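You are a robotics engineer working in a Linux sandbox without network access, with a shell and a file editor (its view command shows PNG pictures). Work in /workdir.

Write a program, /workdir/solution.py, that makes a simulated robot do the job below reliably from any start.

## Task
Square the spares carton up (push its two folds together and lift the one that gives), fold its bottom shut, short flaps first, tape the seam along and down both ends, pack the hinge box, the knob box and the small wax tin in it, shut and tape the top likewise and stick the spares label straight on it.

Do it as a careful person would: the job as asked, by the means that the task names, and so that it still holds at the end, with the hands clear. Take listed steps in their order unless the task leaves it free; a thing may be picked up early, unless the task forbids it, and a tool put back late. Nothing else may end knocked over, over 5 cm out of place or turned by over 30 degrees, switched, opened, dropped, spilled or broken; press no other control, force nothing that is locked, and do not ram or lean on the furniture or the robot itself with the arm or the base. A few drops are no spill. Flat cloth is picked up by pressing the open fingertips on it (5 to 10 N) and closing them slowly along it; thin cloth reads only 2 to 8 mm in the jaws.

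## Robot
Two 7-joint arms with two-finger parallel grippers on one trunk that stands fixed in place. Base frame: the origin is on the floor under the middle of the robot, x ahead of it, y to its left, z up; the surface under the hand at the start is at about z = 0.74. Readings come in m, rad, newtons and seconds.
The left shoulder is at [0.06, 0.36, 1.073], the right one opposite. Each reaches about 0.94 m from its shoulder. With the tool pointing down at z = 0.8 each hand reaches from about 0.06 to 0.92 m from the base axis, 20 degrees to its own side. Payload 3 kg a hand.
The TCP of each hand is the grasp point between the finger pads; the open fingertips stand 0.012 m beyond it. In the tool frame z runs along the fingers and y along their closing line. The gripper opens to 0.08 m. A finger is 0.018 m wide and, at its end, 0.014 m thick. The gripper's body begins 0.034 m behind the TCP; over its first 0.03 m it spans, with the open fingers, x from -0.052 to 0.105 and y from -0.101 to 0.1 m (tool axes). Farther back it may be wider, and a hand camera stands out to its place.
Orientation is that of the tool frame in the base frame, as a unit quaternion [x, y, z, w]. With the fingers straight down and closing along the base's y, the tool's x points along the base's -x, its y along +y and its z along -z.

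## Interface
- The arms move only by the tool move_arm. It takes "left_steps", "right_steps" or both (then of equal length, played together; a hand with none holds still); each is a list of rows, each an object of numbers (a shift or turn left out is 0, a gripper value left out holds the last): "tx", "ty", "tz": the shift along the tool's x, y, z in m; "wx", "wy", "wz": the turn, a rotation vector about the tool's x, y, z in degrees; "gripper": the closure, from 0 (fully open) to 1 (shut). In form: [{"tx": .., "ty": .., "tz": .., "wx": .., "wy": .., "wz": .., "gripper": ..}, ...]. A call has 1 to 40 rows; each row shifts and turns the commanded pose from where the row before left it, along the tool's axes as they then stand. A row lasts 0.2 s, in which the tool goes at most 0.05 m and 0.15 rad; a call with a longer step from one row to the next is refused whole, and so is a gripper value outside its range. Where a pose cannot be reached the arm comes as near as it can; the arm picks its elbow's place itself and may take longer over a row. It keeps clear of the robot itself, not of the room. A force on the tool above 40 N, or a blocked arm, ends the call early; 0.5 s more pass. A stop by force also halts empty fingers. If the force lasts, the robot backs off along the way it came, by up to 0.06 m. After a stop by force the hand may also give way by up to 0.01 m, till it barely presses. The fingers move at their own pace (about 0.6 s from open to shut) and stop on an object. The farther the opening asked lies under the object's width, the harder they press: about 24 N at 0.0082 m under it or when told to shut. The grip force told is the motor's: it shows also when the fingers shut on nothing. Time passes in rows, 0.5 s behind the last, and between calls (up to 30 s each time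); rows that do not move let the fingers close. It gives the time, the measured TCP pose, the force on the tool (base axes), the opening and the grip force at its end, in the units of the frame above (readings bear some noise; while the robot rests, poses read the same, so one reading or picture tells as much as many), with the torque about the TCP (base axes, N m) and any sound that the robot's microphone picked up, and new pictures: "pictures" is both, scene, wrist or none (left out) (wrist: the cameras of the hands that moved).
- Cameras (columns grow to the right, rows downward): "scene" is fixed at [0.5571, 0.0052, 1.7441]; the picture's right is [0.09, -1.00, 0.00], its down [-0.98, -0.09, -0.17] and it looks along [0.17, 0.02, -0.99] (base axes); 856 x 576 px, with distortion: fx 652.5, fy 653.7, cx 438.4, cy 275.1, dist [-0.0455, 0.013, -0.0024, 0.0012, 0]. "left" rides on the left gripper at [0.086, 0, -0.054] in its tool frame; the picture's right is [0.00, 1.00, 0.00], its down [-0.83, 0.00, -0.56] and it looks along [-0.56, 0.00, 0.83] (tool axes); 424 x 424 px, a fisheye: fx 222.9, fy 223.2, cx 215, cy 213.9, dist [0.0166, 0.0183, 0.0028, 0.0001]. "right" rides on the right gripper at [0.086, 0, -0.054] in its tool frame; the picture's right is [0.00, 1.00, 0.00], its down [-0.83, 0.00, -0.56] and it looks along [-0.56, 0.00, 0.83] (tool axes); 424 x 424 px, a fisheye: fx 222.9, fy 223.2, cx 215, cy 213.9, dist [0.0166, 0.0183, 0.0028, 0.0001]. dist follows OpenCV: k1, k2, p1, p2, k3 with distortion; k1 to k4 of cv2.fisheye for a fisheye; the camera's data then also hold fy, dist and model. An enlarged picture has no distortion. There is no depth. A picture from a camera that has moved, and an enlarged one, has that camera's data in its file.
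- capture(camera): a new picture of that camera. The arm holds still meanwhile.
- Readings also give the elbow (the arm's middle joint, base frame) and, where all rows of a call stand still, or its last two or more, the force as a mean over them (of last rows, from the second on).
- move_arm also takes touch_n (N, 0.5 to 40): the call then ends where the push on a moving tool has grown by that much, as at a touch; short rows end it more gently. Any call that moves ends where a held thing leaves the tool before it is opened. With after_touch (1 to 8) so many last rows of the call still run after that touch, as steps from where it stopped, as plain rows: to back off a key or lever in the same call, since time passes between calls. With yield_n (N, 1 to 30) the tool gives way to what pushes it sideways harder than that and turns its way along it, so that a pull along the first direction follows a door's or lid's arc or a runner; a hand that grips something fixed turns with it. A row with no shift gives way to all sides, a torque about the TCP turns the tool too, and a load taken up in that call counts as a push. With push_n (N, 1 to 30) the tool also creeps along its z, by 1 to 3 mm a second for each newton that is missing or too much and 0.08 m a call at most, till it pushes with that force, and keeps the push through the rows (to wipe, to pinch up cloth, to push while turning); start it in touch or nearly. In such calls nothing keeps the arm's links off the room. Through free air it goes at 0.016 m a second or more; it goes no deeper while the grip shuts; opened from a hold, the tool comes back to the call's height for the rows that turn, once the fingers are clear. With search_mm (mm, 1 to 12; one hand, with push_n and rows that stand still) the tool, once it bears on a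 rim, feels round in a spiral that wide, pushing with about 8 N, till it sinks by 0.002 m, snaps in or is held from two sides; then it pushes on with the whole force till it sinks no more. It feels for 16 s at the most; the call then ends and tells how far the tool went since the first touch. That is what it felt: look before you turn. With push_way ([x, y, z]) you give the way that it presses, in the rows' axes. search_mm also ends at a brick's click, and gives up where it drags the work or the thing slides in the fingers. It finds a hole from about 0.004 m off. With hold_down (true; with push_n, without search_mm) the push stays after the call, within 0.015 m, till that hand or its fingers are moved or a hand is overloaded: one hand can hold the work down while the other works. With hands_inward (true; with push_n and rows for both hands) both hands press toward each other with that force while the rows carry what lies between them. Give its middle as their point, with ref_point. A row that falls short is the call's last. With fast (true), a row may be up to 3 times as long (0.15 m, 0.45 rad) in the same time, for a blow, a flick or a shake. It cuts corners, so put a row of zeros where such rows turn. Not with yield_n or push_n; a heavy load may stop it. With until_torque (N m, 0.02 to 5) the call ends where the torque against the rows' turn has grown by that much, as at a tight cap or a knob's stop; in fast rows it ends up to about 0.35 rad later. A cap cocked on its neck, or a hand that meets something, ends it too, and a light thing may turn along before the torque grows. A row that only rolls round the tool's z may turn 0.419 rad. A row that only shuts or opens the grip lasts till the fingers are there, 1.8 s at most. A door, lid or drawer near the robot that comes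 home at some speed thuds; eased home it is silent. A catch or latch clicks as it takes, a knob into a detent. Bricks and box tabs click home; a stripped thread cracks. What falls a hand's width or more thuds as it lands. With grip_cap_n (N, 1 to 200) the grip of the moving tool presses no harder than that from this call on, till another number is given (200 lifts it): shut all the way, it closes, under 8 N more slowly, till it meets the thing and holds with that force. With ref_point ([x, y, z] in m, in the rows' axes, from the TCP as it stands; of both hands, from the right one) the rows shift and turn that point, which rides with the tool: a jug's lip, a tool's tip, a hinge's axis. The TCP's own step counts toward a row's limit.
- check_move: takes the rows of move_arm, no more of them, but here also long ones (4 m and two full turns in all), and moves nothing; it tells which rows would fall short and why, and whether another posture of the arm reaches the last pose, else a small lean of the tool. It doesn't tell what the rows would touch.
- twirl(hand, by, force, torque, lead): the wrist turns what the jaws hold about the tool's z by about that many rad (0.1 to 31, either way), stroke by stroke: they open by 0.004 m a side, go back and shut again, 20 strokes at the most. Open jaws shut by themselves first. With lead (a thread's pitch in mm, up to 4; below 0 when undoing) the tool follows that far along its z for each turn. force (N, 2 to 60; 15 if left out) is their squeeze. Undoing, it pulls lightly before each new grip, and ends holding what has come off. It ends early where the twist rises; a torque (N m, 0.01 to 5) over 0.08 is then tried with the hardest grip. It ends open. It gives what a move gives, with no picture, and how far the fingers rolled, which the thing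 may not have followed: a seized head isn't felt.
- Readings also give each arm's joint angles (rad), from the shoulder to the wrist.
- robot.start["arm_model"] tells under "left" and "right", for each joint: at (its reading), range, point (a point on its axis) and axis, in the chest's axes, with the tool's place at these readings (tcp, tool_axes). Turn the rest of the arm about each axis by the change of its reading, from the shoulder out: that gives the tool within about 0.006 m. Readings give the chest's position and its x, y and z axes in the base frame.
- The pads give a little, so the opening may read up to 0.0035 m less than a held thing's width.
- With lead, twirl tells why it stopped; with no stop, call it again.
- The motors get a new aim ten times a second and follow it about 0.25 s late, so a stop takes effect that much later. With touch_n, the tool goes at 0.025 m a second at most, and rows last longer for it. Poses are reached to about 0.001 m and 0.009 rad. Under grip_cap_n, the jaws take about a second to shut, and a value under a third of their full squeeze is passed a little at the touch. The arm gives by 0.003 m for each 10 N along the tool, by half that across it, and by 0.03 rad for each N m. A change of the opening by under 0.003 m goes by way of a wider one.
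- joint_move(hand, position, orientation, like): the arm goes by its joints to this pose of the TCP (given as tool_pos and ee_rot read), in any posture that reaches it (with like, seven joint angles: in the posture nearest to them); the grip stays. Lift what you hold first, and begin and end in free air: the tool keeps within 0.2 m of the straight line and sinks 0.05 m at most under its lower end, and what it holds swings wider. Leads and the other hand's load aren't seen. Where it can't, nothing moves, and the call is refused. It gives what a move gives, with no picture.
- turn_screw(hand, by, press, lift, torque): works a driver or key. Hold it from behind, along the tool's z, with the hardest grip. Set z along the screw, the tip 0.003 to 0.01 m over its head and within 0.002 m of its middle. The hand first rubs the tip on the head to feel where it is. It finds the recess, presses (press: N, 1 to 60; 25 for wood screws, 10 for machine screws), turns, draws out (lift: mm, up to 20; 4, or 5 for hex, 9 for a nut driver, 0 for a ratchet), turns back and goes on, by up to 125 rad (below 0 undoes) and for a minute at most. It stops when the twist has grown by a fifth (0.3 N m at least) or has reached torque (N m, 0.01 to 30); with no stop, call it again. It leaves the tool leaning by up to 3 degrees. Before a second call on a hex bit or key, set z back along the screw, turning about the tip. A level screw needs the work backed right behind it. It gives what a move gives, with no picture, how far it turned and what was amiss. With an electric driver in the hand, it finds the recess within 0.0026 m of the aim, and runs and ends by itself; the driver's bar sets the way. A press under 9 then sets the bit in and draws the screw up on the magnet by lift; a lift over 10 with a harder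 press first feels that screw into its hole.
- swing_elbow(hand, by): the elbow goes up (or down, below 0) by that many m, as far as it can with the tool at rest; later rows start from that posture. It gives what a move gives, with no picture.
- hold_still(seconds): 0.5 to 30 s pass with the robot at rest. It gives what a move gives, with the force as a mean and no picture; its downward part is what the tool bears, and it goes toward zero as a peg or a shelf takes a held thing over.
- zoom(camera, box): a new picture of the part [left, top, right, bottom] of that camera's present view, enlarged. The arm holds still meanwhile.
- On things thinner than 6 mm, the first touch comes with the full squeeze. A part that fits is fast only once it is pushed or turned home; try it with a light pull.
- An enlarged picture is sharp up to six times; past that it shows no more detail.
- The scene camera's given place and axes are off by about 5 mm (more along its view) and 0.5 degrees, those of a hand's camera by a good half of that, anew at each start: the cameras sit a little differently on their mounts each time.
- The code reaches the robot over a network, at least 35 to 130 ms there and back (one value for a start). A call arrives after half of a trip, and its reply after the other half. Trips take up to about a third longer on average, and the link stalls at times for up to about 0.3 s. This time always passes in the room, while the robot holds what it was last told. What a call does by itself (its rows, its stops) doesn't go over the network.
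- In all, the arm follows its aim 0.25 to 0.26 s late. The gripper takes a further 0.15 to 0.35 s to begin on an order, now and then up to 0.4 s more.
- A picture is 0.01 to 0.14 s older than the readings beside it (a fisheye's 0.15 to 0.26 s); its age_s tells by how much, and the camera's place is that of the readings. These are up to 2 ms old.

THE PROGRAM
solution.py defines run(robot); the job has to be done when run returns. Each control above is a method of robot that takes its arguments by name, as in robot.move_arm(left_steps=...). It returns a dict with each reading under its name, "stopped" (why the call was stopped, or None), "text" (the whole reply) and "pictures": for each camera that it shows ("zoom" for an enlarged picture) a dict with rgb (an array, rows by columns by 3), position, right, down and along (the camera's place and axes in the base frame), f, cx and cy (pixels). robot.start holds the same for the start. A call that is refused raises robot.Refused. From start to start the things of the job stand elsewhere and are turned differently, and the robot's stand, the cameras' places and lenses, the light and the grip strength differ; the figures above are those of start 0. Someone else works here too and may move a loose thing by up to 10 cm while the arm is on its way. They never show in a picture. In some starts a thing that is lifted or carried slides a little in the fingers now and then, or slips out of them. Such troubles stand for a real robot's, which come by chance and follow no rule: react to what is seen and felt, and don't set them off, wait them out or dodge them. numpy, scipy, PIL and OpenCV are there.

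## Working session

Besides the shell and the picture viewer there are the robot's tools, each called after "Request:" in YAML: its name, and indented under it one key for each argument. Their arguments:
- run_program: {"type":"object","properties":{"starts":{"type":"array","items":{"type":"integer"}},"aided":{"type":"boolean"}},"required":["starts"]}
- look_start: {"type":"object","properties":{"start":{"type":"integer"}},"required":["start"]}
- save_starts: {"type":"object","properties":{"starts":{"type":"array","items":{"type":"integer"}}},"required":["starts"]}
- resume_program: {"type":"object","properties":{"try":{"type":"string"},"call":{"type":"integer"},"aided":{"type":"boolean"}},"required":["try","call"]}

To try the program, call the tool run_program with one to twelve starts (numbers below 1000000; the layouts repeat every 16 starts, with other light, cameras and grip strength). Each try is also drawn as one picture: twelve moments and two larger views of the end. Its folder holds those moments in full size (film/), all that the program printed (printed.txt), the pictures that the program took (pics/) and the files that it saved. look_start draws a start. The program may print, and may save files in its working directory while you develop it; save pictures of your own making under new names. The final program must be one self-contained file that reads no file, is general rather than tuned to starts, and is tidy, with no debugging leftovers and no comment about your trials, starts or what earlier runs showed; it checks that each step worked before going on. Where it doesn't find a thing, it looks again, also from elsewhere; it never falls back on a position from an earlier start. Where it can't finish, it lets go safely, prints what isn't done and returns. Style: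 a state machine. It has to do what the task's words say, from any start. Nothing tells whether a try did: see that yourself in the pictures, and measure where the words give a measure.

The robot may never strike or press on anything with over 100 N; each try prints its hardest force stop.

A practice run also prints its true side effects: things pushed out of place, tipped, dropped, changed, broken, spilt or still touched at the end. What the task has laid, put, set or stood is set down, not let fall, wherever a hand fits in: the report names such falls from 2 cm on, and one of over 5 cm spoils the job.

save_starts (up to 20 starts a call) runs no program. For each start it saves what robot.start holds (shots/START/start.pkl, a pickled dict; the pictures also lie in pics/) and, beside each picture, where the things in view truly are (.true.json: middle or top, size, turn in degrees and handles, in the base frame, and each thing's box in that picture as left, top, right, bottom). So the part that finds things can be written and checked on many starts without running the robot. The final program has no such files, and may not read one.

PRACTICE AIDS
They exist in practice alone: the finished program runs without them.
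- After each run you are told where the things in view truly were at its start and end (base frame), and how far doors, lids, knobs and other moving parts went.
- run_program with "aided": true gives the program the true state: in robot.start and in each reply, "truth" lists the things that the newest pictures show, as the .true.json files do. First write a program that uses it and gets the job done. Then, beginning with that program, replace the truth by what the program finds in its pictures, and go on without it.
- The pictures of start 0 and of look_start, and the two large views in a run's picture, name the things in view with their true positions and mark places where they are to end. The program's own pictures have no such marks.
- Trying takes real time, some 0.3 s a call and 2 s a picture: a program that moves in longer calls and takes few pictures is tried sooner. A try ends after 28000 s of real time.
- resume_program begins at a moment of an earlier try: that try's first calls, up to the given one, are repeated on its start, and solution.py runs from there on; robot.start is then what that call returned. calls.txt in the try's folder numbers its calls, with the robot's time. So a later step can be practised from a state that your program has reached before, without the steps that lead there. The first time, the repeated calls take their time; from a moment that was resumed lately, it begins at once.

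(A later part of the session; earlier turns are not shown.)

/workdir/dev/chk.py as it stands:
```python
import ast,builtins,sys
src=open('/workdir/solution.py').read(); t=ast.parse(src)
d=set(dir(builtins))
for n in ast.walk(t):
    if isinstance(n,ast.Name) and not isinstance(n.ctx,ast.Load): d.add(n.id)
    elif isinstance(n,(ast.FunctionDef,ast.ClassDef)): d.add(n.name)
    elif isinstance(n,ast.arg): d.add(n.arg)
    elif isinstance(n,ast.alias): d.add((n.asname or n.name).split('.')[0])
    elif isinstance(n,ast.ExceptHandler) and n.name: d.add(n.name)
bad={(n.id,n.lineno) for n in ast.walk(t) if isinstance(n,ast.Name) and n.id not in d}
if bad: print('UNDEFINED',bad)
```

```bash
cd /workdir; cat src/p3.py | sed -n 420,1016p
```

```text
        if not waiting:
            return self.place_flat
        item = min(waiting, key=lambda item: self.places[item][0])
        hand = next((hand for hand in SIDE if self.grasp_for(hand, item, self.places[item]) is not None), None)
        self.stand_by(*SIDE)
        if hand is None:
            self.pull_nearer(item)
            return self.clear_space
        self.pick_up(hand, item, lambda place: self.grasp_for(hand, item, place), item.size[1])
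        if hand == "left":
            self.set_down(hand, self.parking_place(item))
        else:
            x, y, _ = carry(standing(*self.places[FLAT]), [0, -0.03, 0])
            self.set_down(hand, np.array([x, y, self.places[item][2], TABLE + FLAT.size[2]]))
        return self.clear_space

    def stand_by(self, *hands):
        """Takes hands up and out of the way."""
        self.arms.move(**{hand: [aloft(self.arms.at(hand), TABLE + 0.2),
                                 pose([0.55, self.station_y + 0.33 * SIDE[hand], 1.1], down(-50 * SIDE[hand]))]
                          for hand in hands})
        for hand in hands:
            self.arms.lift_elbow(hand)

    def look_at_flat(self):
        """Finds the flat carton afresh and returns its place."""
        x, y = self.places[FLAT][:2]
        views = self.views(**{hand: [aloft(self.arms.at(hand), TABLE + 0.2),
                                     gaze([x, y + 0.12 * side, TABLE], 0, 8, 0.34)]
                              for hand, side in SIDE.items()})
        for hand in SIDE:
            self.arms.lift_elbow(hand)
        if not self.locate(FLAT, views):
            self.find([FLAT])
        return self.places[FLAT]

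    def place_flat(self):
        """Slides the flat carton to the station, square to the robot."""
        target = np.array([STATION_X + 0.005, self.station_y, 0, TABLE])

        def hands(place, height):
            return [standing(*place) @ touching([0, 0.135 * side, top + height], down(60 * side))
                    for side, top in ((1, 0.009), (-1, 0.0125))]

        for _ in range(3):
            place = self.look_at_flat()
            if np.linalg.norm(place[:2] - target[:2]) < 0.012 and abs(place[2]) < 4:
                return self.square_up
            self.both([hands(place, 0.03)], width=0.04)
            self.both([hands(place, -0.003)], step=0.008)
            self.both([hands(target, -0.003)], step=0.012)
            self.both([hands(target, 0.03)], step=0.02)
            self.places[FLAT] = target
        raise Setback("the flat carton will not slide")

    def square_up(self):
        """Pushes the two folds together, lifts the left one, which gives, and works the tube past square."""
        flat = standing(*self.places[FLAT])

        def at_folds(gap, left_height=0.0, right_height=0.0):
            return (on_fold(flat, 1, [0, 0.19 + gap, 0.003 + left_height], 5),
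                    on_fold(flat, -1, [0, -0.19 - gap, 0.0095 + right_height], 7))

        self.both([at_folds(0.012, 0.035, 0.035)], width=0.04)
        self.both([at_folds(0.012)], step=0.008)
        self.both([at_folds(0.009)], step=0.008)
        self.both([at_folds(-0.012)], step=0.004)
        if min(side * self.arms.force(hand)[1] for hand, side in SIDE.items()) < 8:
            self.both([at_folds(0.012)], step=0.008)
            raise Setback("the fingers missed the folds")
        self.both([at_folds(-0.0125, 0.03)], step=0.004)
        self.both([on_folds(flat, *row) for row in (
            (-0.03, 11, 6, 0.007, 5, 12), (-0.03, 15, 13, 0.005, 10, 20), (-0.03, 21, 21, 0.004, 16, 28),
            (-0.03, 28, 28, 0.003, 22, 35), (-0.03, 36, 35, 0.002, 28, 40), (-0.03, 45, 43, 0.002, 33, 44),
            (-0.03, 54, 50, 0.002, 38, 45), (-0.03, 68, 67, 0.002, 45, 45))], step=0.014)
        self.both([on_folds(flat, *row) for row in ((-0.04, 50, 52, 0.001, 35, 45), (-0.06, 35, 50, 0.001, 28, 45))],
                  step=0.014)
        left, right = on_folds(flat, -0.09, 5, 50, 0.001, 22, 45)
        self.both([on_folds(flat, -0.08, 20, 50, 0.001, 24, 45), (left, right)], step=0.014)
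        self.arms.move(right=shifted(right, [0, -0.06, -0.01]), step=0.008)
        self.arms.move(left=shifted(left, [0, 0.03, 0]), step=0.008)
        self.both([(pose([0.6, self.places[FLAT][1] + 0.26, 1.02], down(45)),
                    pose([0.6, self.places[FLAT][1] - 0.3, 1.05], down(-45)))])
        if not self.sees_tube():
            raise Setback("the carton did not open")
        return self.stand_up

    def sees_tube(self):
        """Looks whether the flat carton has opened into a tube."""
        x, y, yaw, _ = self.places[FLAT]
        self.prospect = Carton("lying", x, y - 0.03, yaw, shear=55)
        with suppress(Setback):
            self.inspect()
        if self.carton and self.carton.shear < 30:
            self.carton = None
        return self.carton is not None

    def stand_up(self):
        """Pinches the upper bottom flap and tips the tube away from the robot, so that it stands bottom up."""
        tube = self.carton
        height = 2 * HALF_WIDTH * sin(tube.shear) + 1.5 * BOARD
        hinge, pivot = np.array([-0.051, -HALF_WIDTH * cos(tube.shear), height]), np.array([0.13, 0, 0])
        start = np.array([tube.x, tube.y, tube.yaw])
        end = np.array([STATION_X - 0.133 - height / 2, self.station_y, 0])

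        def tipped(angle):
            rotation = rot(Y, angle / 2 - 45) @ down(90)
            spot = pivot + rot(Y, angle) @ (hinge - pivot) - 0.062 * rotation[:, 2]
            return standing(*(start + (end - start) * angle / 90)) @ pose(spot, rotation)

        pinch = standing(*start) @ pose(hinge + [-0.052, 0, 0.003], rot(Y, -45) @ down(90))
        self.stand_by("left")
        self.arms.move(right=[shifted(pinch, [-0.06, 0, 0.08]), shifted(pinch, [-0.06, 0, 0])], width=0.056)
        self.arms.move(right=pinch, step=0.015)
        if not 0.0015 < self.arms.grip("right", 0) < 0.018:
            self.arms.grip("right", 0.056)
            self.arms.move(right=shifted(pinch, [-0.06, 0, 0]), step=0.015)
            raise Setback("the fingers missed the flap")
        self.prospect = Carton("inverted", STATION_X + 0.025, self.station_y + 0.02, -95, shear=tube.shear, back=-8)
        self.arms.move(right=[tipped(angle) for angle in (0, 10, 20, 30, 45, 60, 75, 90)], step=0.025)
        self.arms.grip("right", 0.04)
        self.inspect()
        if self.carton.posture != "inverted":
            raise Setback("the tube did not stand up")
        self.tick_off("square the carton up")
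        return self.fold_short_flaps

    def fold_short_flaps(self):
        """Folds both short flaps in at once, well past level; that also pulls the tube square."""
        carton = self.carton

        def hands(fold, radius, off=0.0):
            squared = np.interp(fold, (0, 10, 20, 32, 45, 60, 75), (0, 0.1, 0.35, 0.6, 0.83, 0.93, 1))
            shear = carton.shear + squared * (90 - carton.shear)
            return [on_short_flap(carton, side, shear, fold, radius, off) for side in (1, -1)]

        ready = hands(0, 0.055, 0.02)
        self.both([[raised(hand, 0.05) for hand in ready], ready], width=OPEN)
        self.prospect = replace(carton, shear=88, ends=(67, 67))
        self.both([hands(*row) for row in ((0, 0.055), (10, 0.055), (20, 0.055), (32, 0.055), (45, 0.055), (60, 0.053),
                                           (75, 0.05), (90, 0.048), (105, 0.048), (118, 0.05))], step=0.007)
        easing = [hands(fold, 0.048) for fold in (105, 90, 70)]
        self.both([*easing, [raised(hand, 0.06) for hand in easing[-1]]], step=0.012)
        self.inspect()
        if abs(self.carton.shear - 90) > 10 or min(self.carton.ends) < 40:
            raise Setback("the short flaps did not stay folded")
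        return self.turn_lengthwise

    def swivel(self, y, yaw):
        """Slides and turns the standing carton to a place by its front flap."""
        for _ in range(3):
            carton = self.carton
            start, end = np.array([carton.x, carton.y, carton.yaw]), np.array([STATION_X, y, yaw])
            if np.linalg.norm(end[:2] - start[:2]) < 0.02 and abs(end[2] - start[2]) < 6:
                return
            hinge = pose([0, -HALF_WIDTH - BOARD / 2, carton.long_hinge], rot(X, -max(carton.front, 0)))
            pinch = hinge @ pose([0, 0, 0.065], down(180))
            way = [standing(*(start + share * (end - start))) @ pinch for share in np.linspace(0, 1, 8)]
            self.stand_by("left")
            self.arms.move(right=backed(way[0], 0.06), width=0.045)
            self.arms.move(right=way[0], step=0.015)
            if not 0.0015 < self.arms.grip("right", 0) < 0.018:
                raise Setback("the fingers missed the flap")
            self.prospect = replace(carton, x=STATION_X, y=y, yaw=yaw)
            self.arms.move(right=way, step=0.02, turn=0.1)
            self.arms.grip("right", 0.04)
            self.inspect()
        raise Setback("the carton will not turn")

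    def turn_lengthwise(self):
        """Turns the seam to point away from the robot, the way that the tape will run."""
        self.swivel(min(self.station_y, max(self.station_y - 0.05, 0)), 0)
        return self.spread_back_flap if self.carton.back > -18 else self.fold_front_flap

    def spread_back_flap(self):
        """Bends the back flap outward to make room for a hand, while the other hand steadies the carton."""
        carton = self.carton

        def hands(back, front, back_off=0.0, front_off=0.0):
            return (on_long_flap(carton, 1, back, 0.066, 12, back_off, inside=True),
                    on_long_flap(carton, -1, front, 0.045, 8, front_off, inside=True))

        ready = hands(max(carton.back, 0), max(carton.front, 0), 0.008, 0.012)
        self.both([[raised(hand, 0.06) for hand in ready], ready], width=0.04)
        self.prospect = replace(carton, front=-2, back=-29)
        self.both([hands(*row) for row in ((0, 2), (-15, -5), (-30, -6), (-45, -6), (-65, -5))], step=0.012)
        self.both([hands(-65, 0, 0.04, 0.008)], step=0.012)
        self.inspect()
        if self.carton.back > -15:
            raise Setback("the back flap did not stay spread")
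        return self.pack if self.unpacked and self.face == "top" else self.fold_front_flap

    def fold_front_flap(self):
        """Holds the short flaps down till the front flap lies over them, then creases that flap flat."""
        carton, arms = self.carton, self.arms

        def holder(height, y=0.02):
            return carton.frame @ touching([0, y, carton.short_hinge + BOARD + height], down(-90))

        def edge(*folds, radius=0.078):
            return [on_front_edge(carton, max(fold, carton.front), radius) for fold in folds]

        self.prospect = replace(carton, shear=90, front=40, ends=(85, 85))
        if carton.front < 12:
            self.both([(holder(0.09), *edge(-90, radius=0.13)), (holder(0.045), *edge(-90, radius=0.095))],
                      width={"left": OPEN, "right": 0.04})
            arms.move(right=edge(-90, radius=0.09) + edge(-90), step=0.006)
            arms.move(left=holder(-0.002), step=0.012)
            arms.move(right=edge(12, 24, 36), step=0.008)
            arms.move(left=[holder(0.02, 0.028), holder(0.06, 0.06), holder(0.1, 0.14)], step=0.015)
        else:
            arms.move(right=[backed(*edge(0), 0.07), backed(*edge(0), 0.015)], width=0.04)
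            arms.move(right=edge(0, 36), step=0.008)
        arms.move(right=edge(48, 60, 74, 87), step=0.008)
        arms.move(right=[*edge(74, 60, 45), backed(*edge(40), 0.04)], step=0.02)
        self.inspect()
        if self.carton.front < 30:
            raise Setback("the front flap did not stay folded")
        return self.fold_back_flap

    def fold_back_flap(self):
        """Folds the back flap flat while the other hand has the front flap down and keeps the carton from sliding."""
        carton, arms, width = self.carton, self.arms, 0.056

        def corner(*folds):
            return [on_front_corner(carton, fold, width) for fold in folds]

        def pusher(*rows):
            return [on_long_flap(carton, 1, fold, radius, 40, off) for fold, radius, off in rows]

        ready = (*pusher((carton.back, 0.07, 0.015)), *corner(carton.front - 15))
        self.both([[raised(hand, 0.07) for hand in ready], ready], width={"left": 0.04, "right": width})
        arms.move(right=corner(50, 70, 94), step=0.008)
        arms.rest("right")
        if arms.force("right")[2] < 3:
            raise Setback("the finger missed the front flap")
        self.prospect = replace(carton, shear=90, front=48, back=44, ends=(88, 88))
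        rising = [(fold, 0.068, 0) for fold in np.linspace(carton.back, max(carton.back, 55), 5)]
        if arms.move(left=pusher(*rising, (70, 0.062, -0.001), (80, 0.057, -0.002), (90, 0.054, -0.003)), touch_n=18):
            raise Setback("the back flap is jammed")
        arms.grip("right", width + 0.008)
        with suppress(Setback):  # Leaving the corner can feel to the robot like losing a load.
            arms.move(left=pusher((70, 0.06, 0), (45, 0.065, 0.01), (20, 0.1, 0.02)),
                      right=[*corner(70, 40), raised(*corner(30), 0.05)], step=0.02)
        self.inspect()
        if min(self.carton.front, self.carton.back) < 34:
            raise Setback("the long flaps did not stay folded")
        return self.hold_shut

    def hold_shut(self):
        """Comes down astride the seam with the left hand, closing its fingers as the flaps sink."""
        carton, radius = self.carton, 0.066

        def astride(height):
            return carton.frame @ touching([-0.035, 0, carton.top + height], rot(Y, -20) @ down(0), FINGER_HALF_WIDTH)

        def width(fold):
            return 2 * (HALF_WIDTH - radius * sin(fold) + BOARD * cos(fold))

        self.arms.move(left=[astride(0.11), astride(0.067)], width=width(40))
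        for fold in (44, 54, 66, 80):
            self.arms.move(left=astride(radius * cos(fold)), step=0.005, width=width(fold))
        self.hold_down(astride(0))
        self.tick_off(f"fold the {self.face} shut")
        return self.fetch_gun

    def hold_down(self, spot):
        """Leaves the left hand bearing on the shut flaps."""
        self.arms.move(left=raised(spot, -0.004), step=0.008)
        self.arms.push("left", -Z, 17, hold_down=True)
        if abs(self.arms.at("left")[2, 3] - spot[2, 3]) > 0.006:
            raise Setback("the flaps are not shut under the fingers")

    def gun(self, x, height, slope, twist=0.0, y=0.0):
        """The right hand's pose for the roller at a point from the middle of the seam, then twisted to bear on it."""
        return with_gun(self.carton, self.gun_grasp, x, height, slope, y) @ pose([0, 0, 0], rot(Z, twist))

    def weakness(self):
        """From 0 to 1: how much the right hand has to make up for a grip that the gun levers open."""
        return np.interp(self.arms.reply["right_grip_force"], (24, 30), (1, 0))

    def roller_place(self):
< truncated lines 283-303 >
            raise Setback("the roller does not meet the carton")
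        return self.roller_place()

    def roll(self, *way, step=0.006, turn=0.13):
        """Takes the roller through some (x, height, slope, twist) and listens whether the tape stays whole."""
        self.arms.move(right=[self.gun(*spot) for spot in way], step=step, turn=turn)
        if "snap" in self.arms.sounds:
            raise Setback("the tape tore")

    def check_tape_ran(self):
        """Tape that comes off the roll is heard to rip."""
        if "rip" not in self.arms.sounds:
            raise Setback("the tape did not run")
        self.arms.sounds = ""

    def gun_way(self):
        """The way from over the gun's place to beside the carton's far end."""
        return [pose([0.6, self.places[GUN][1] + 0.06, 1.03], down(0)), self.gun(0.145, 0.06, 45, y=-0.2)]

    def put_gun_back(self):
        """Takes the gun off the carton and lays it where it was; at the near end, the left hand has to make way."""
        arms = self.arms
        if arms.at("right")[2, 2] > -0.5:
            x, y, height = self.roller_place()
            over_place, aside = self.gun_way()
            clear = shifted(arms.at("right"), [0.03 * np.sign(x) * (height < -0.005), 0, 0])
            arms.move(right=[clear, raised(clear, max((0.08 if x < 0.05 else 0.045) - height, 0))], step=0.012)
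            if x < 0.05:
                arms.move(left=[raised(arms.at("left"), 0.065), shifted(arms.at("left"), [0, 0.04, 0.11])])
                aside = self.gun(max(x, -0.04), 0.08, 45, y=min(y, -0.16))
            arms.move(right=[aside, over_place], step=0.03, turn=0.1)
        self.set_down("right", self.places[GUN])

    def return_gun(self):
        """Lays a gun that has slipped back where it belongs; a shallow grasp keeps the hand above the label feeder."""
        self.stand_by(*SIDE)
        self.pick_up("right", GUN, lambda place: raised(standing(*place) @ GUN_GRASP, 0.014), HANDLE)
        self.set_down("right", self.gun_home)
        self.gun_home = None
        return self.take_stock

    def fetch_gun(self):
        """Takes up the tape gun and brings its roller behind the carton's far wall; one that sags is taken anew."""
        self.gun_grasp = GUN_GRASP
        self.pick_up("right", GUN, lambda place: standing(*place) @ GUN_GRASP, HANDLE)
        ready = self.gun(0.145, 0.04, 80)
        self.arms.move(right=[aloft(self.arms.at("right"), 0.97), *self.gun_way(), ready], step=0.03, turn=0.1)
        if not self.see_gun_in_hand(self.views(right=ready)):
            self.put_gun_back()
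            return self.fetch_gun
        self.arms.move(right=self.gun(0.14, -TAPE_END, 80), step=0.02)
        return self.tape_far_end

    def tape_far_end(self):
        """Rolls the tape up the far wall and sets the roller down on the top, past the edge that would catch it."""
        x = self.meet(X, HALF_LENGTH + BOARD, 3)[0] - 0.009
        twist = 6 * self.weakness()
        self.arms.move(right=[self.gun(x, -TAPE_END, 80, twist), self.gun(x, 0.008 - TAPE_END, 80, 1.15 * twist)],
                       step=0.004, turn=0.02)
        self.arms.sounds = ""
        self.roll((x, -0.003, 80, 1.8 * twist), (x, 0.012, 80), (x, 0.022, 80), (x - 0.009, 0.022, 80), turn=0.04)
        self.check_tape_ran()
        self.gun_grasp = shifted(self.gun_grasp, (ROLLER_RADIUS - self.meet(Z, 0, 4)[2]) * X)
        self.roll((0.095, 0.008, 80), (0.062, 0.008, 83))
        return self.tape_seam

    def tape_seam(self):
        """Moves the left hand out of the gun's way, to beside the seam, and rolls on to past the near edge."""
        carton, arms = self.carton, self.arms

        def beside_seam(height):
            return carton.frame @ touching([0, 0.06, carton.top + height], rot(X, -42) @ down(-90), FINGER_HALF_WIDTH)

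        self.prospect = replace(carton, front=90, back=90, ends=(90, 90))
        lifted = shifted(arms.aim["left"], [-0.01, 0, 0.055])
        arms.move(left=[lifted, pose(lifted[:3, 3] + [-0.02, 0.04, 0], down(-45)),
                        shifted(beside_seam(0.05), [-0.04, 0.03, 0]), beside_seam(0.02)])
        self.hold_down(beside_seam(0))
        self.roll((-0.02, 0.005, 60), (-0.095, 0.003, 42), step=0.012)
        self.check_tape_ran()
        return self.tape_near_end

    def tape_near_end(self):
        """Goes wide of the near edge, rolls the tape down the wall and tips the gun till its blade cuts."""
        self.roll((-0.14, 0.001, 22), (-0.14, -0.009, 22), step=0.005)
        x = self.meet(-X, HALF_LENGTH + BOARD, 4)[0] + 0.003
        self.roll((x, -0.015, 22), (x, -TAPE_END, 22), step=0.005)
        self.check_tape_ran()
        for slope in (40, 50, 56, 62, 70):
            self.arms.move(right=self.gun(x - 0.00045 * max(slope - 50, 0), -TAPE_END, slope), step=0.008)
            if "snap" in self.arms.sounds:
                return self.check_tape
        raise Setback("the tape was not cut")

    def check_tape(self):
        """Puts the gun back and looks whether the tape holds the flaps shut all along the seam."""
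        self.put_gun_back()
        views = self.inspect()
        if self.carton.taped(views) < 0.95:
            raise Setback("the tape does not cover the seam")
        self.carton = replace(self.carton, front=90, back=90)
        self.tick_off(f"tape the {self.face}")
        return self.fetch_label if self.face == "top" else self.turn_over

    def turn_over(self):
        """Squeezes the carton between both hands, lifts it and rolls it over onto its taped bottom."""
        carton, middle = self.carton, 0.075
        grip = carton.top - middle + 0.002

        def hands(*args):
            return on_long_walls(carton, *args)

        self.both([[carton.frame @ pose([0, 0.17 * side, 0.3], down(-90 * side)) for side in (1, -1)],
                   hands(0.22, -180, -38, 0.04), hands(grip, -180, -38, 0.02)], width=OPEN)
        self.both([hands(grip, -180, -38, -0.005)], step=0.005)
        self.both([hands(grip + 0.03, -180, -38, -0.005)], step=0.01)
        self.both([hands(0.2, -180, 0, -0.0045)], step=0.02, turn=0.08)
        self.both([hands(0.2, roll, 0, -0.0045) for roll in (-135, -90, -45, 0)], turn=0.12)
        self.both([hands(middle + 0.03, 0, 24, -0.0045)], step=0.02, turn=0.08)
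        self.both([hands(middle - 0.005, 0, 24, -0.0045)], touch_n=3)
        apart = [shifted(self.arms.at(hand), [0, 0.03 * side, 0.005]) for hand, side in SIDE.items()]
        self.both([apart], step=0.008)
        self.both([[raised(hand, 0.1) for hand in apart],
                   [carton.frame @ pose([0, 0.22 * side, 0.3], down(70 * side)) for side in (1, -1)]])
        self.inspect()
        if self.carton.posture != "upright":
            raise Setback("the carton did not turn over")
        return self.spread_back_flap

    def pack(self):
        """Puts the next item in: the hinge box toward the near end, the knob box in the middle and the tin on that."""
        item, carton, arms = self.unpacked[0], self.carton, self.arms
        x, roll, lowest = (0, 24, 0.049) if item is HINGES else (0.003, 0, 0.039)
        self.stand_by("right")
        self.pick_up("left", item, lambda place: self.grasp_for("left", item, place, 10), item.size[1])
        over = [in_carton(carton, x, height, roll) for height in (0.26, 0.2)]
        arms.move(left=[aloft(arms.at("left"), TABLE + 0.26), *over], step=0.03)
        arms.feel("left", in_carton(carton, x, lowest, roll), 4)
        if arms.at("left")[2, 3] > TABLE + 0.092:
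            raise Setback(f"the {item.name} does not go in")
        self.release("left")
        self.unpacked.remove(item)
        self.leave_carton()
        return self.make_room

    def leave_carton(self):
        """Draws the hand out. A carton that comes up with it is levered off by a finger on what lies inside."""
        arms, deep = self.arms, self.arms.at("left")
        arms.move(left=raised(deep, 0.025), step=0.02)
        if arms.force("left")[2] < -1.5:
            arms.move(left=[deep, in_carton(self.carton, 0, 0.046, 0)], step=0.008, turn=0.06)
        arms.move(left=in_carton(self.carton, 0, 0.21, 0), step=0.02)

    def make_room(self):
        """Pushes the hinge box to the carton's near end, so that the middle is free for what is still to come."""
        for _ in range(4):
            seen = self.look_inside()
            if self.unpacked[:1] != [KNOBS] or seen.get(HINGES, 0) < -0.07:
                break
            self.shove()
        self.inspect()
        if self.unpacked:
            return self.pack
        self.tick_off("pack the carton")
        return self.turn_crosswise

    def shove(self):
        """Lowers the shut fingers into the middle of the carton and opens them, which pushes a box to the near end.

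        Where they come down on the box itself, they drag it that way by its lid, which makes room for the next try.
        """
        arms = self.arms

        def swung(share, height):
            return in_carton(self.carton, -0.005 * share, height, 5 * share)

        arms.move(left=swung(-1, 0.07), step=0.02, width=0)
        if arms.feel("left", swung(-1, 0.04), 3):
            arms.push("left", -Z, 5)
            arms.move(left=swung(1, arms.aim["left"][2, 3] - TABLE), step=0.004, turn=0.04)
        else:
            arms.move(left=swung(0, 0.039), step=0.008)
            arms.grip("left", OPEN)
            arms.grip("left", 0.05)
        self.leave_carton()

    def turn_crosswise(self):
        """Turns the carton so that each hand has a short flap before it."""
        if abs(self.carton.yaw + 90) > 20:
            self.swivel(self.station_y, -90)
        return self.fold_short_flaps

    def fetch_label(self):
        """Scoops up the end of the label that stands out of its feeder, pinches it and draws the label off."""
        def hand(place, x, height, width=0.05):
            return pinching(standing(*place[:2], place[2] + 90, TABLE + FEEDER_HEIGHT), x, height, 60, width)

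        self.stand_by("left")
        place = self.close_in("right", LABEL, lambda place: backed(hand(place, -0.05, 0), 0.13), 0.05)
        self.arms.move(right=[hand(place, -0.075, height) for height in (0.03, -0.014)], step=0.012)
        self.arms.move(right=[hand(place, -0.049, -0.014), hand(place, -0.039, 0.014)], step=0.006)
        for width in (0.036, 0.022, 0.008, 0):
            self.arms.move(right=hand(place, -0.039, 0.014, width), width=width)
        self.arms.move(right=hand(place, -0.06, 0.06, 0), step=0.012)
        if LABEL.fit(self.views(right=hand(place, -0.09, 0.16, 0)), place)[1] > 0.6:
            raise Setback("the label stayed in its feeder")
        del self.places[LABEL]
        return self.stick_label

    def stick_label(self):
        """Lays the label along the front flap; the left hand pins its far end while the right one peels off it."""
        carton, arms = self.carton, self.arms
        frame = carton.frame @ pose([-0.007, -HALF_WIDTH / 2, carton.top])
        finger = (OPEN + FINGER_THICKNESS) / 2
        pin = frame @ touching([0.046, 0.01, 0], rot(Y, 8) @ down(180), across=FINGER_HALF_WIDTH, along=finger)
        arms.move(right=pose(arms.at("right")[:3, 3], pinching(frame, 0, 0, 85)[:3, :3]))
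        arms.lift_elbow("right")
        arms.move(right=[pinching(frame, -0.002, *spot) for spot in ((0.16, 80), (0.14, 45), (0.1, 45))], step=0.03)
        arms.move(right=[pinching(frame, x, height, 45) for x, height in (
            (-0.002, 0.076), (-0.008, 0.07), (-0.022, 0.048), (-0.032, 0.02))], step=0.006)
        arms.move(left=[shifted(pin, [0.01, 0.2, 0.1]), shifted(pin, [0.015, 0.07, 0.03])], width=OPEN)
        arms.move(left=[shifted(pin, [0.005, 0, 0.02]), pin], step=0.01)
        arms.push("left", -Z, 10)
        for width in (0.012, 0.024):
            arms.move(right=pinching(frame, -0.032 - width / 4, 0.02, 45, width), width=width)
        arms.move(right=pinching(frame, -0.06, 0.016, 45, 0.024), step=0.004)
        arms.move(right=pinching(frame, -0.09, 0.016, 45, 0.024), step=0.006)
        clear = pinching(frame, -0.11, 0.05, 45, 0.024)
        arms.move(right=[clear, shifted(clear, [0, -0.16, 0.01])], step=0.015)
        return self.press_label

    def press_label(self):
        """Presses the label on from end to end and looks whether it sits straight."""
        carton, arms = self.carton, self.arms
        frame = carton.frame @ pose([0, -HALF_WIDTH / 2, carton.top])

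        def dab(x, height):
            return frame @ touching([x, 0, height], down(180))

        self.stand_by("right")
        arms.move(left=[raised(arms.at("left"), 0.02), dab(0.048, 0.03)], step=0.02)
        arms.grip("left", 0.03)
        for x in np.linspace(0.048, -0.048, 7):
            arms.move(left=[dab(x, 0.012), dab(x, -0.004)], step=0.006)
            arms.move(left=dab(x, 0.012), step=0.01)
        views = self.inspect()
        middle = carry(self.carton.frame, [0, -HALF_WIDTH / 2, self.carton.top])
        expected = [*middle[:2], self.carton.yaw - 90, middle[2] - FEEDER_HEIGHT]
        place, score = replace(LABEL, colour="white on card").fit(views, expected)
        if score < 0.55 or abs(wrap(place[2] - self.carton.yaw + 90)) > 8:
            raise Setback("the label is not seen to sit straight")
        self.tick_off("stick the label on")
        self.stand_by(*SIDE)
        return None

    def take_stock(self):
        """After a setback: finds the loose things again, sees how far the carton has got and goes on from there."""
        if self.station_y is None:
            return self.survey
        self.find([GUN])
        if self.gun_home is not None:
            return self.return_gun
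        if self.carton:
            self.inspect()
        elif not self.sees_tube():
            self.find([FLAT, *ITEMS])
            return self.clear_space
        carton = self.carton
        if carton.posture == "lying":
            return self.stand_up
        self.tick_off("square the carton up")
        if self.is_done("tape the top"):
            if LABEL in self.places:
                return self.fetch_label
            return self.stick_label if self.arms.width("right") < 0.002 else self.press_label
        if self.is_done(f"tape the {self.face}"):
            return self.turn_over
        if self.face == "top" and not self.is_done("pack the carton"):
            return self.find_unpacked if carton.back < -15 else self.spread_back_flap
        if carton.front > 34:
            return self.hold_shut if carton.back > 34 else self.fold_back_flap
        if carton.front > 12:
            return self.fold_front_flap
        return self.turn_lengthwise if min(carton.ends) > 40 else self.turn_crosswise

    def find_unpacked(self):
        """Sees which items are in the carton and where on the table the others are."""
        self.look_inside()
        self.find(self.unpacked)
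        return self.make_room


def run(robot):
    Job(robot).run()
```

```bash
cd /workdir; cat src/p1.py; ls runs/ | tail -30
```

```text
"""Erects, tapes, packs, shuts and labels the spares carton.

The file has four parts: poses, the arms, sight (outlines of simple solids are fitted to the pictures of
the two hand cameras) and the job itself, a state machine. Lengths are in metres and angles in degrees.
"""
from collections import Counter
from contextlib import suppress
from dataclasses import dataclass, replace
from functools import partial
from itertools import product

import cv2
import numpy as np
from scipy.spatial.transform import Rotation

X, Y, Z = np.eye(3)
SIDE = {"left": 1, "right": -1}
TABLE = 0.74

# The hand, in its tool frame.
OPEN = 0.08
FINGERTIP = 0.012
FINGER_HALF_WIDTH = 0.009
FINGER_THICKNESS = 0.014
CAMERA = np.array([0.086, 0.0, -0.054])
GIVE = 0.0005  # metres by which the arm gives way for each newton


class Setback(Exception):
    """A step did not turn out as it should."""


# ---------------------------------------------------------------------------------------------- poses

def sin(degrees):
    return np.sin(np.radians(degrees))


def cos(degrees):
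    return np.cos(np.radians(degrees))


def wrap(degrees, period=360):
    return (degrees + period / 2) % period - period / 2


def unit(vector):
    return np.asarray(vector, float) / np.linalg.norm(vector)


def heading(vector):
    return np.degrees(np.arctan2(vector[1], vector[0]))


def rot(axis, degrees):
    return Rotation.from_rotvec(unit(axis) * np.radians(degrees)).as_matrix()


def pose(position, rotation=np.eye(3)):
    matrix = np.eye(4)
    matrix[:3, :3], matrix[:3, 3] = rotation, position
    return matrix


def standing(x, y, yaw, z=TABLE):
    """The frame of a thing that stands level."""
    return pose([x, y, z], rot(Z, yaw))


def axes(z, x):
    """The rotation with this z axis whose x axis lies as near as it can to the one given."""
    y = unit(np.cross(z, x))
    return np.column_stack([np.cross(y, unit(z)), y, unit(z)])


def down(yaw):
    """Fingers straight down; at yaw 0 the hand's camera is on the robot's side."""
    return rot(Z, yaw) @ axes(-Z, -X)


def carry(frame, points):
    """Points given in a frame, in the axes that the frame is given in."""
    return np.asarray(points, float) @ frame[:3, :3].T + frame[:3, 3]


def shifted(frame, by):
    return pose(frame[:3, 3] + by, frame[:3, :3])


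def raised(frame, by):
    return shifted(frame, by * Z)


def backed(frame, by):
    """A hand pose drawn back along the fingers."""
    return shifted(frame, -by * frame[:3, 2])


def touching(point, rotation, across=0.0, along=0.0):
    """The hand pose that puts a spot on the fingers' ends (its tool x and y) at a point."""
    return pose(np.asarray(point) - rotation @ [across, along, FINGERTIP], rotation)


def between(start, end):
    """Shift and rotation vector (rad) from one pose to another, in the first one's axes."""
    step = np.linalg.inv(start) @ end
    return step[:3, 3], Rotation.from_matrix(step[:3, :3]).as_rotvec()


def blend(start, end, share):
    shift, turn = between(start, end)
    return start @ pose(share * shift, Rotation.from_rotvec(share * turn).as_matrix())


# ----------------------------------------------------------------------------------------------- arms

class Arms:
    """Moves the hands through poses given in the base frame and keeps the newest readings."""

    def __init__(self, robot):
        self.robot = robot
        self.reply = robot.start
        self.aim = {hand: self.at(hand) for hand in SIDE}
        self.load = {hand: 0.0 for hand in SIDE}
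        self.sounds = ""

    def at(self, hand):
        return pose(self.reply[f"{hand}_tool_pos"], Rotation.from_quat(self.reply[f"{hand}_ee_rot"]).as_matrix())

    def force(self, hand):
        """What pushes on the hand, apart from the weight of its load."""
        return np.array(self.reply[f"{hand}_ft_force"]) + self.load[hand] * Z

    def width(self, hand):
        return self.reply[f"{hand}_grip_width"]

    def shoulder(self, hand):
        return np.array(self.reply["chest position"]) + [0.06, 0.36 * SIDE[hand], 0]

    def wrist(self, hand, target):
        """Where the wrist is for a hand pose, from the shoulder."""
        return backed(target, 0.21)[:3, 3] - self.shoulder(hand)

    def twist(self, hand, target):
        """How far the last joint is turned for a pose with the fingers roughly down, outward being positive."""
        return wrap(SIDE[hand] * (heading(-target[:3, 0]) - heading(self.wrist(hand, target))) + 45) - 45

    def reaches(self, hand, target, spare=0.0):
        """Whether the arm is long enough for a pose and its last joint turns far enough."""
        wrist = self.wrist(hand, target)
        axial = wrist @ target[:3, 2]
        radial = np.linalg.norm(wrist - axial * target[:3, 2])
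        return np.hypot(axial, radial - 0.088) < 0.705 - spare and -200 < self.twist(hand, target) < 105

    def wound(self, hand, way):
        """A way from the hand's aim, with half-way poses where the short way round would pass the wrist's stop."""
        poses = []
        for start, end in zip([self.aim[hand], *way], way):
            first, last = (heading(self.wrist(hand, at)) + SIDE[hand] * self.twist(hand, at) for at in (start, end))
            if abs(last - first) > 150 and max(start[2, 2], end[2, 2]) < -0.45:
                poses.append(pose(blend(start, end, 0.4)[:3, 3], down((first + last) / 2)))
            poses.append(end)
        return poses

    def move(self, left=None, right=None, step=0.04, turn=0.13, width=None, **options):
        """Takes one hand or both through poses, by at most `step` m and `turn` rad a row.

        Returns whether a touch (option touch_n) ended the move. Any other stop is a setback.
        """
        ways = {hand: way for hand, way in (("left", left), ("right", right)) if way is not None}
        widths = width if isinstance(width, dict) else {hand: width for hand in ways}
        for hand, way in ways.items():
            if np.linalg.norm(self.force(hand)) < 1.6:
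                self.aim[hand] = self.at(hand)
            ways[hand] = self.wound(hand, [way] if isinstance(way, np.ndarray) else list(way))
        rows = self.rows(ways, step, turn)
        for first in range(0, len(rows), 40):
            steps = {f"{hand}_steps": [] for hand in ways}
            for row, hand in product(rows[first:first + 40], ways):
                shift, spin = between(self.aim[hand], row[hand])
                values = map(float, [*shift, *np.degrees(spin)])
                steps[f"{hand}_steps"].append(dict(zip(("tx", "ty", "tz", "wx", "wy", "wz"), values)))
                self.aim[hand] = row[hand]
            for hand in ways:
                if widths.get(hand) is not None:
                    steps[f"{hand}_steps"][0]["gripper"] = self.closure(widths[hand])
            if self.play(steps, options):
                return True
            self.check_arrival(ways)
        return False

    def rows(self, ways, step, turn):
        """Cuts the hands' ways into rows that keep in time with each other and begin and end gently."""
        legs = max(map(len, ways.values()))
        ways = {hand: [self.aim[hand]] + way + way[-1:] * (legs - len(way)) for hand, way in ways.items()}
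        lengths = [max(np.linalg.norm(part) / most + 1e-6 for way in ways.values()
                       for part, most in zip(between(way[leg], way[leg + 1]), (step, turn))) for leg in range(legs)]
        total = sum(lengths)
        pace = [0.6] + [1.0] * int(np.ceil(max(total - 1.3, 0))) + [0.5, 0.2] if total > 0.3 else [1.0]
        progress = np.interp(np.cumsum(pace) / sum(pace) * total, np.cumsum([0] + lengths), range(legs + 1))
        return [{hand: blend(way[leg], way[leg + 1], reached - leg) for hand, way in ways.items()}
                for reached in progress for leg in [min(int(reached), legs - 1)]]

    def play(self, steps, options):
        """Sends rows to the robot and notes what it heard. Returns whether a wanted touch ended them."""
        self.reply = self.robot.move_arm(**steps, **options)
        self.sounds += str(self.reply.get("heard") or "")
        stopped = self.reply["stopped"]
        if stopped:
            self.aim = {hand: self.at(hand) for hand in SIDE}
            if "touch_n" not in options or "as much as" not in stopped:
                raise Setback(f"the arm {stopped}")
        return bool(stopped)

    def check_arrival(self, hands):
        """Takes a small miss into the hand's aim; a large one is a setback."""
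        for hand in hands:
            shift, turn = map(np.linalg.norm, between(self.at(hand), self.aim[hand]))
            shift -= 0.0008 * np.linalg.norm(self.force(hand))
            if shift > 0.006 or turn > 0.07:
                self.aim[hand] = self.at(hand)
            if shift > 0.025 or turn > 0.25:
                raise Setback(f"the {hand} hand fell short of its aim")

    @staticmethod
    def closure(width):
        return float(np.clip(1 - width / OPEN, 0, 1))

    def grip(self, hand, width, **options):
        """Sends the fingers to an opening and returns the one that they reach."""
        self.play({f"{hand}_steps": [{"gripper": self.closure(width)}]}, options)
        return self.width(hand)

    def rest(self, *hands, **options):
        """Holds still for a steady reading."""
        self.play({f"{hand}_steps": [{}, {}] for hand in hands}, options)

    def lift_elbow(self, hand):
        """Over many moves the elbow creeps out toward the side wall; in free air, this brings it back on top."""
        joints = list(self.reply[f"{hand}_joint angles"])
        if abs(joints[2]) > 0.25:
            joints[0], joints[2] = joints[0] + joints[2] * np.cos(joints[1]), 0.0
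            self.reply = self.robot.joint_move(hand=hand, position=list(self.reply[f"{hand}_tool_pos"]),
                                               orientation=list(self.reply[f"{hand}_ee_rot"]), like=joints)
            self.aim[hand] = self.at(hand)

    def feel(self, hand, target, newtons):
        """Moves toward a pose till the hand touches something, which has to be felt twice in one place to count."""
        touched = None
        for _ in range(6):
            if not self.move(**{hand: target}, touch_n=newtons):
                return False
            before, touched = touched, self.at(hand)[:3, 3]
            if before is not None and np.linalg.norm(touched - before) < 0.004:
                break
        return True

    def push(self, hand, direction, newtons, seconds=1.5, **options):
        """Creeps along a direction till the hand bears on something with this force."""
        way = [float(part) for part in self.aim[hand][:3, :3].T @ direction]
        self.play({f"{hand}_steps": [{}] * round(seconds / 0.2)}, dict(options, push_n=newtons, push_way=way))
        self.aim[hand] = shifted(self.at(hand), GIVE * newtons * direction)


def gaze(target, yaw, tilt, distance):
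    """The hand pose whose camera has `target` in the middle of what the fingers leave free."""
    rotation = rot(Z, yaw) @ rot(Y, -tilt) @ down(0)
    return pose(np.asarray(target) - rotation @ (CAMERA + distance * np.array([-sin(14), 0, cos(14)])), rotation)


051_start273
051_start275
051_start276
051_start278
051_start281
051_start282
051_start284
051_start285
051_start287
051_start288
051_start290
051_start293
052_start273
053_start273
054_start273
055_start273
056_start285
057_start285
058_start256
058_start273
058_start285
058_start287
058_start288
058_start293
058_start294
058_start295
058_start296
058_start297
058_start298
058_start299
```

```bash
cd /workdir; ls runs/058_start285 runs/058_start299; cat runs/058_start285/printed.txt; cat runs/058_start299/printed.txt; echo; cat runs/058_start273/printed.txt; python3 dev/lg.py 058_start285 s | tail -30; cat dev/b.py
```

```text
runs/058_start285:
calls.txt
film
film.png
joints.pkl
log.txt
pics
printed.txt
solution.py
states.txt
truth.pkl

runs/058_start299:
calls.txt
film
film.png
joints.pkl
log.txt
pics
printed.txt
solution.py
states.txt
truth.pkl
fetch_gun: the arm stopped in row 10 (right hand): the held thing left the tool; the commanded pose is now the measured one
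return_gun: the fingers came down on something by the tape gun
return_gun: the fingers came down on something by the tape gun
return_gun: the arm stopped in row 6 (right hand): the force on the tool passed its limit at 40 N (the readings are from after the stop); the commanded pose is now the measured one
return_gun: the fingers came down on something by the tape gun
return_gun: the fingers came down on something by the tape gun
Not done: tape the top, stick the label on.
fetch_gun: the arm stopped in row 40 (right hand): the held thing left the tool; the commanded pose is now the measured one
take_stock: the tape gun is not to be seen
take_stock: the tape gun is not to be seen
take_stock: the tape gun is not to be seen
take_stock: the tape gun is not to be seen
take_stock: the tape gun is not to be seen
Not done: tape the bottom, pack the carton, fold the top shut, tape the top, stick the label on.

clear_space: the small wax tin is out of reach
clear_space: the small wax tin is out of reach
clear_space: the small wax tin is not where it was
clear_space: the small wax tin is out of reach
The carton is packed, shut and labelled.
survey@0 clear_space@6 clear_space@18 clear_space@28 clear_space@40 place_flat@40 square_up@48 stand_up@61 fold_short_flaps@71 turn_lengthwise@76 spread_back_flap@85 fold_front_flap@90 fold_back_flap@99 hold_shut@107 fetch_gun@114 tape_far_end@125 tape_seam@130 tape_near_end@134 check_tape@139 turn_over@150 spread_back_flap@161 pack@166 make_room@178 pack@191 make_room@203 pack@207 make_room@220 turn_crosswise@224 fold_short_flaps@233 turn_lengthwise@238 fold_front_flap@246 fold_back_flap@255 hold_shut@263 fetch_gun@270 
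   277 t682 fetch_gun:1360<logged:1713 R[.661 -.499 .982] f[-.3 -.2 1.] w.0 HEARD thud STOP row 10 (right hand): the held thing left the tool; the commanded pose is now the measured [left_still pressing with: 17]

   SETBACK fetch_gun: Setback('the arm stopped in row 10 (right hand): the held thing left the tool; the commanded pose is now the measured one')
take_stock@279 return_gun@281 
   SETBACK return_gun: Setback('the fingers came down on something by the tape gun')
take_stock@289 return_gun@291 
   SETBACK return_gun: Setback('the fingers came down on something by the tape gun')
take_stock@298 return_gun@300 
   305 t746 pick_up:893<return_gun:1350<logged:1713 R[.768 -.475 .827] f[-.7 .2 1.1] w43.6 STOP row 6 (right hand): the force on the tool passed its limit at 40 N (the readings are from

   SETBACK return_gun: Setback('the arm stopped in row 6 (right hand): the force on the tool passed its limit at 40 N (the readings are from after the stop); the commanded pose is now the measured one')
take_stock@307 return_gun@309 
   SETBACK return_gun: Setback('the fingers came down on something by the tape gun')
take_stock@316 return_gun@318 
   SETBACK return_gun: Setback('the fingers came down on something by the tape gun')

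# b.py [final | RUN:CALL[:state] ...] [stop=STATE,..] [peek=STATE,..] [extra=file] : build solution.py
import sys,glob,subprocess,ast,re
a=[x for x in sys.argv[1:] if '=' not in x]; o=dict(x.split('=') for x in sys.argv[1:] if '=' in x)
s=''.join(open(f'/workdir/src/p{i}.py').read()+('\n' if i<3 else '') for i in (1,2,3))
if a[:1]!=['final']:
    h=open('/workdir/dev/harness.py').read(); R=[]
    for spec in a:
        run,call,*st=spec.split(':')
        rows=[ast.literal_eval(l) for l in open(f'/workdir/runs/{run}/states.txt')]
        r=list([r for r in rows if r[0]==int(call)][-1])
        if st: r[1]=st[0]
        t=float(re.search(rf'after call {call} t(\d+)',open(f'/workdir/runs/{run}/log.txt').read())[1])
        R.append((t,tuple(r))); print('resume',run,r[:2],t)
    h=h.replace('_RESUMES = []','_RESUMES = '+repr(R))
    for k in ('stop','peek','quit'):
        if k in o: h=h.replace(f'_{k.upper()} = ()',f'_{k.upper()} = {o[k].split(",")!r}')
    if 'extra' in o: h+=open('/workdir/dev/'+o['extra']).read()
    s+=h
open('/workdir/solution.py','w').write(s); subprocess.run(['python3','/workdir/dev/chk.py'])
```

```bash
cd /workdir; cat dev/harness.py; cat dev/pk.py; cat dev/lb.py; cat dev/sl.py
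```

```text
# ---- development harness
import pickle as _pk, base64 as _b64
_RESUMES = []
_STOP = ()
_PEEK = ()
_QUIT = ()
_log = open("log.txt", "w", buffering=1)
np.set_printoptions(precision=3, suppress=True, linewidth=200)
_THINGS = {t.name: t for t in (*ITEMS, GUN, LABEL, FLAT)}


def _brief(ts):
    T = {t["name"].replace("spares carton ", ""): t for t in ts}
    o = ""
    if "inside" in T: o += f"in{np.array(T['inside']['top'])} y{T['inside']['yaw']:.0f}"
    for k, t in T.items():
        if "now" in t and (abs(t["now"]) > 3.5 or "wall" in k) and k not in ("back wall", "right wall"): o += f" {''.join(w[0] for w in k.split())}{t['now']:.0f}"
    for k in _WATCH:
        if k in T: o += f" {k[-4:]}{np.array(T[k]['centre'])} y{T[k]['yaw']:.0f} t{T[k]['tilt']}"
    return o


_WATCH = []


class _Proxy:
    state = None

    def __init__(s, robot):
        s.r, s.start, s.Refused, s.n, s.last, s.truth, s.joints = robot, robot.start, robot.Refused, 0, robot.start, [], []

    def __getattr__(s, name):
        def call(**kw):
            import sys
            f, chain = sys._getframe(1), []
            while f and f.f_code.co_name != "step":
                if f.f_code.co_name not in ("play", "move", "both"): chain.append(f"{f.f_code.co_name}:{f.f_lineno}")
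                f = f.f_back
            s.n += 1
            peek = name == 'move_arm' and s.state in _PEEK and 'pictures' not in kw
            if peek: kw['pictures'] = 'scene'
            r = s.last = getattr(s.r, name)(**kw)
            o = f"  {s.n} t{r['time']:.0f} {'<'.join(chain[:3])}"
            for h in SIDE:
                if h + "_steps" in kw:
                    o += f" {h[0].upper()}{np.array(r[h + '_tool_pos'])} f{np.round(r[h + '_ft_force'], 1)} w{r[h + '_grip_width'] * 1000:.1f}"
            for h in SIDE:
                if len(kw.get(h + "_steps", [])) == 1 and r[h + "_grip_force"] > 5: o += f" g{r[h + '_grip_force']:.0f}"
            if name == "joint_move": o += f" JM {np.round(kw['like'], 1)} -> {np.round(r[kw['hand'] + '_joint angles'], 1)}"
            if r.get("heard"): o += " HEARD " + str(r["heard"])[:60]
            if r["stopped"]: o += " TOUCH" + r["stopped"][14:18] if "as much" in r["stopped"] else " STOP " + r["stopped"][11:100]
            for k in r:
                if k not in s.start and k not in ("heard", "stopped", "text", "pictures", "truth") and not any(w in k for w in ("mean", "allow", "stops so", "stopped in")): o += f" [{k[:90]}: {str(r[k])[:40]}]"
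            s.joints.append((s.n, r["time"], {k: r[k] for k in r if "joint angles" in k or "elbow" in k or "tool_pos" in k or "ee_rot" in k or "moment" in k}))
            _pk.dump(s.joints, open("joints.pkl", "wb"))
            if kw.get("pictures") and r.get("truth"):
                s.truth.append((s.n, r["truth"])); _pk.dump(s.truth, open("truth.pkl", "wb"))
            print(o, file=_log)
            if peek: print('    T ' + _brief(r.get('truth') or []), file=_log)
            return r
        return call


def _enc(v):
    if isinstance(v, Thing): return ("T", v.name)
    if isinstance(v, Carton): return ("C", v.posture, [float(x) for x in v.numbers()])
    if isinstance(v, dict): return ("D", [(_enc(k), _enc(x)) for k, x in v.items()])
    if isinstance(v, np.ndarray): return ("A", v.tolist())
    if isinstance(v, (list, tuple)): return ("L" if isinstance(v, list) else "U", [_enc(x) for x in v])
    return ("V", float(v) if isinstance(v, np.floating) else v)


def _dec(v):
    k = v[0]
    if k == "T": return _THINGS[v[1]]
    if k == "C": return Carton(v[1], 0, 0, 0).adjusted(v[2])
    if k == "D": return {_dec(a): _dec(b) for a, b in v[1]}
    if k == "A": return np.array(v[1])
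    if k in "LU": return (list if k == "L" else tuple)(_dec(x) for x in v[1])
    return v[1]


_fit = fit
def fit(views, colour, model, guess, *a, **k):
    n, sc = _fit(views, colour, model, guess, *a, **k)
    if sc > 0.45: print(f"    fit {colour} {n[:8]} score {sc:.2f} from {np.array(guess[:3])}", file=_log)
    return n, sc


class _Dev(Job):
    begun = False

    def step(s, state):
        p = s.arms.robot
        name = state.__name__
        if (name in _STOP and s.begun) or getattr(p, "quit_now", None) is True: return None
        s.begun = name != 'survey' or s.begun
        p.state = name
        print(f"STATE {name} after call {p.n} t{p.last['time']:.0f} {s.carton.posture if s.carton else ''}", file=_log)
        d = {k: v for k, v in s.__dict__.items() if k not in ("arms", "begun", "visits", "setbacks") and not callable(v)}
        with open("states.txt", "a") as f: print(repr((p.n, name, _enc(d), _enc(s.arms.aim), _enc(s.arms.load))), file=f)
        def logged():
            try:
                return state()
            except Exception as e:
                print(f"SETBACK {name}: {e!r}", file=_log)
                if any(name.startswith(q) for q in _QUIT): p.quit_now = True
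                raise
        logged.__name__ = name
        return Job.step(s, logged)

    def look_inside(s):
        seen = Job.look_inside(s)
        T = {t["name"]: t for t in s.arms.reply.get("truth") or []}
        print("    INSIDE", {k.name[-9:]: round(v * 1000) for k, v in seen.items()}, "truth",
              {k[-9:]: (np.round(carry(np.linalg.inv(s.carton.frame), t["centre"]) * 1000).astype(int).tolist(), t["tilt"]) for k, t in T.items() if k in ("hinge box", "knob box", "small wax tin") and s.carton.is_under(t["centre"])}, file=_log)
        return seen


def run(robot):
    p = _Proxy(robot)
    job = _Dev(p)
    if _RESUMES:
        def far(e):
            aim = _dec(e[1][3])
            return sum(np.linalg.norm(aim[h][:3, 3] - robot.start[h + "_tool_pos"]) for h in SIDE) + 0.001 * abs(e[0] - robot.start["time"])
        p.n, name, d, aim, load = min(_RESUMES, key=far)[1]
        job.__dict__.update(_dec(d)); job.arms.aim, job.arms.load = _dec(aim), _dec(load)
        first = getattr(job, name)
        def survey():
            del job.survey
            return first
        job.survey = survey
    job.run()
# pk.py RUN.. : items in the carton's frame at each inspection while packing
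import sys,pickle,ast
exec(''.join(open(f'/workdir/src/p{i}.py').read() for i in (1,2,3)))
for run in sys.argv[1:]:
    last=None
    for n,ts in pickle.load(open(f'/workdir/runs/{run}/truth.pkl','rb')):
        T={t['name']:t for t in ts}; I=T.get('spares carton inside')
        if not I: continue
        F=standing(*I['top'][:2],I['yaw']); o=''
        for k in ('hinge box','knob box','small wax tin'):
            if k in T:
                p=carry(np.linalg.inv(F),T[k]['centre'])
                if np.abs(p[:2]).max()<.2: o+=f" {k[-9:-4]}{np.round(p*1000).astype(int)} y{wrap(T[k]['yaw']-I['yaw'],180):.0f} t{T[k]['tilt']}"
        if o and o!=last: print(run,n,f"{I['yaw']:.0f}",o); last=o
# lb.py RUNGLOB.. : label in the tool frame after the pinch, vision error, and where it ended
import sys,pickle,glob,re
exec(''.join(open(f'/workdir/src/p{i}.py').read() for i in (1,2,3)))
np.set_printoptions(precision=1,suppress=True)
for d in sorted(f for g in sys.argv[1:] for f in glob.glob('/workdir/runs/'+g)):
    try: T=pickle.load(open(d+'/truth.pkl','rb')); J={j[0]:j[2] for j in pickle.load(open(d+'/joints.pkl','rb'))}
    except Exception: continue
    log=open(d+'/log.txt').read(); o=''; home=None; last=None
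    for n,ts in T:
        N={t['name']:t for t in ts}; L=N.get('spares label')
        if not L: continue
        if L['tilt']>30:
            H=pose(J[n]['right_tool_pos'],Rotation.from_quat(J[n]['right_ee_rot']).as_matrix())
            o+=f" inhand{carry(np.linalg.inv(H),L['centre'])*1000} t{L['tilt']}"
        elif L['centre'][2]<.82 and not o: home=L
        elif 'spares carton inside' in N:
            I=N['spares carton inside']; F=standing(*I['top'][:2],wrap(I['yaw'],180))
            last=f" end{carry(np.linalg.inv(F),L['centre'])*1000} y{wrap(L['yaw']-I['yaw']+90,180):.0f} z{L['foot_top_z']}"
    m=re.findall(r'STATE fetch_label.*?fit white \[([^\]]*)\]',log,re.S)
    if o and m and home:
        v=np.array(m[0].split(),float); print(d[-12:],'vis err',carry(np.linalg.inv(standing(*home['centre'][:2],home['yaw']+90)),[*v[:2],.74])[:2]*1000,f"{v[2]-home['yaw']:.1f}",o,last)
# sl.py GLOB : both arms' postures while the label is stuck on
import sys,glob,re,pickle,numpy as np
np.set_printoptions(precision=2,suppress=True,linewidth=200)
for d in sorted(glob.glob(f'/workdir/runs/{sys.argv[1]}')):
    try: L=open(d+'/log.txt').read()
    except: continue
    m=re.search(r'STATE press_label after call (\d+)',L); s=re.search(r'STATE stick_label after call (\d+)',L)
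    if not m or not s: continue
    J={n:r for n,t,r in pickle.load(open(d+'/joints.pkl','rb'))}; n=int(m[1]); a=int(s[1])
    seg=L[s.start():]
    print(d[-12:],'R',np.array(J[n-3]['right_joint angles']),'el',np.array(J[n-3]['right_elbow']),'Lel',np.array(J[n-3]['left_elbow']),'Lj',np.array(J[n-3]['left_joint angles'])[[0,2,4,5,6]],'y%.2f'%J[n-3]['right_tool_pos'][1],'meet',seg.count('would meet'),'short',seg.count('fell short'))
```

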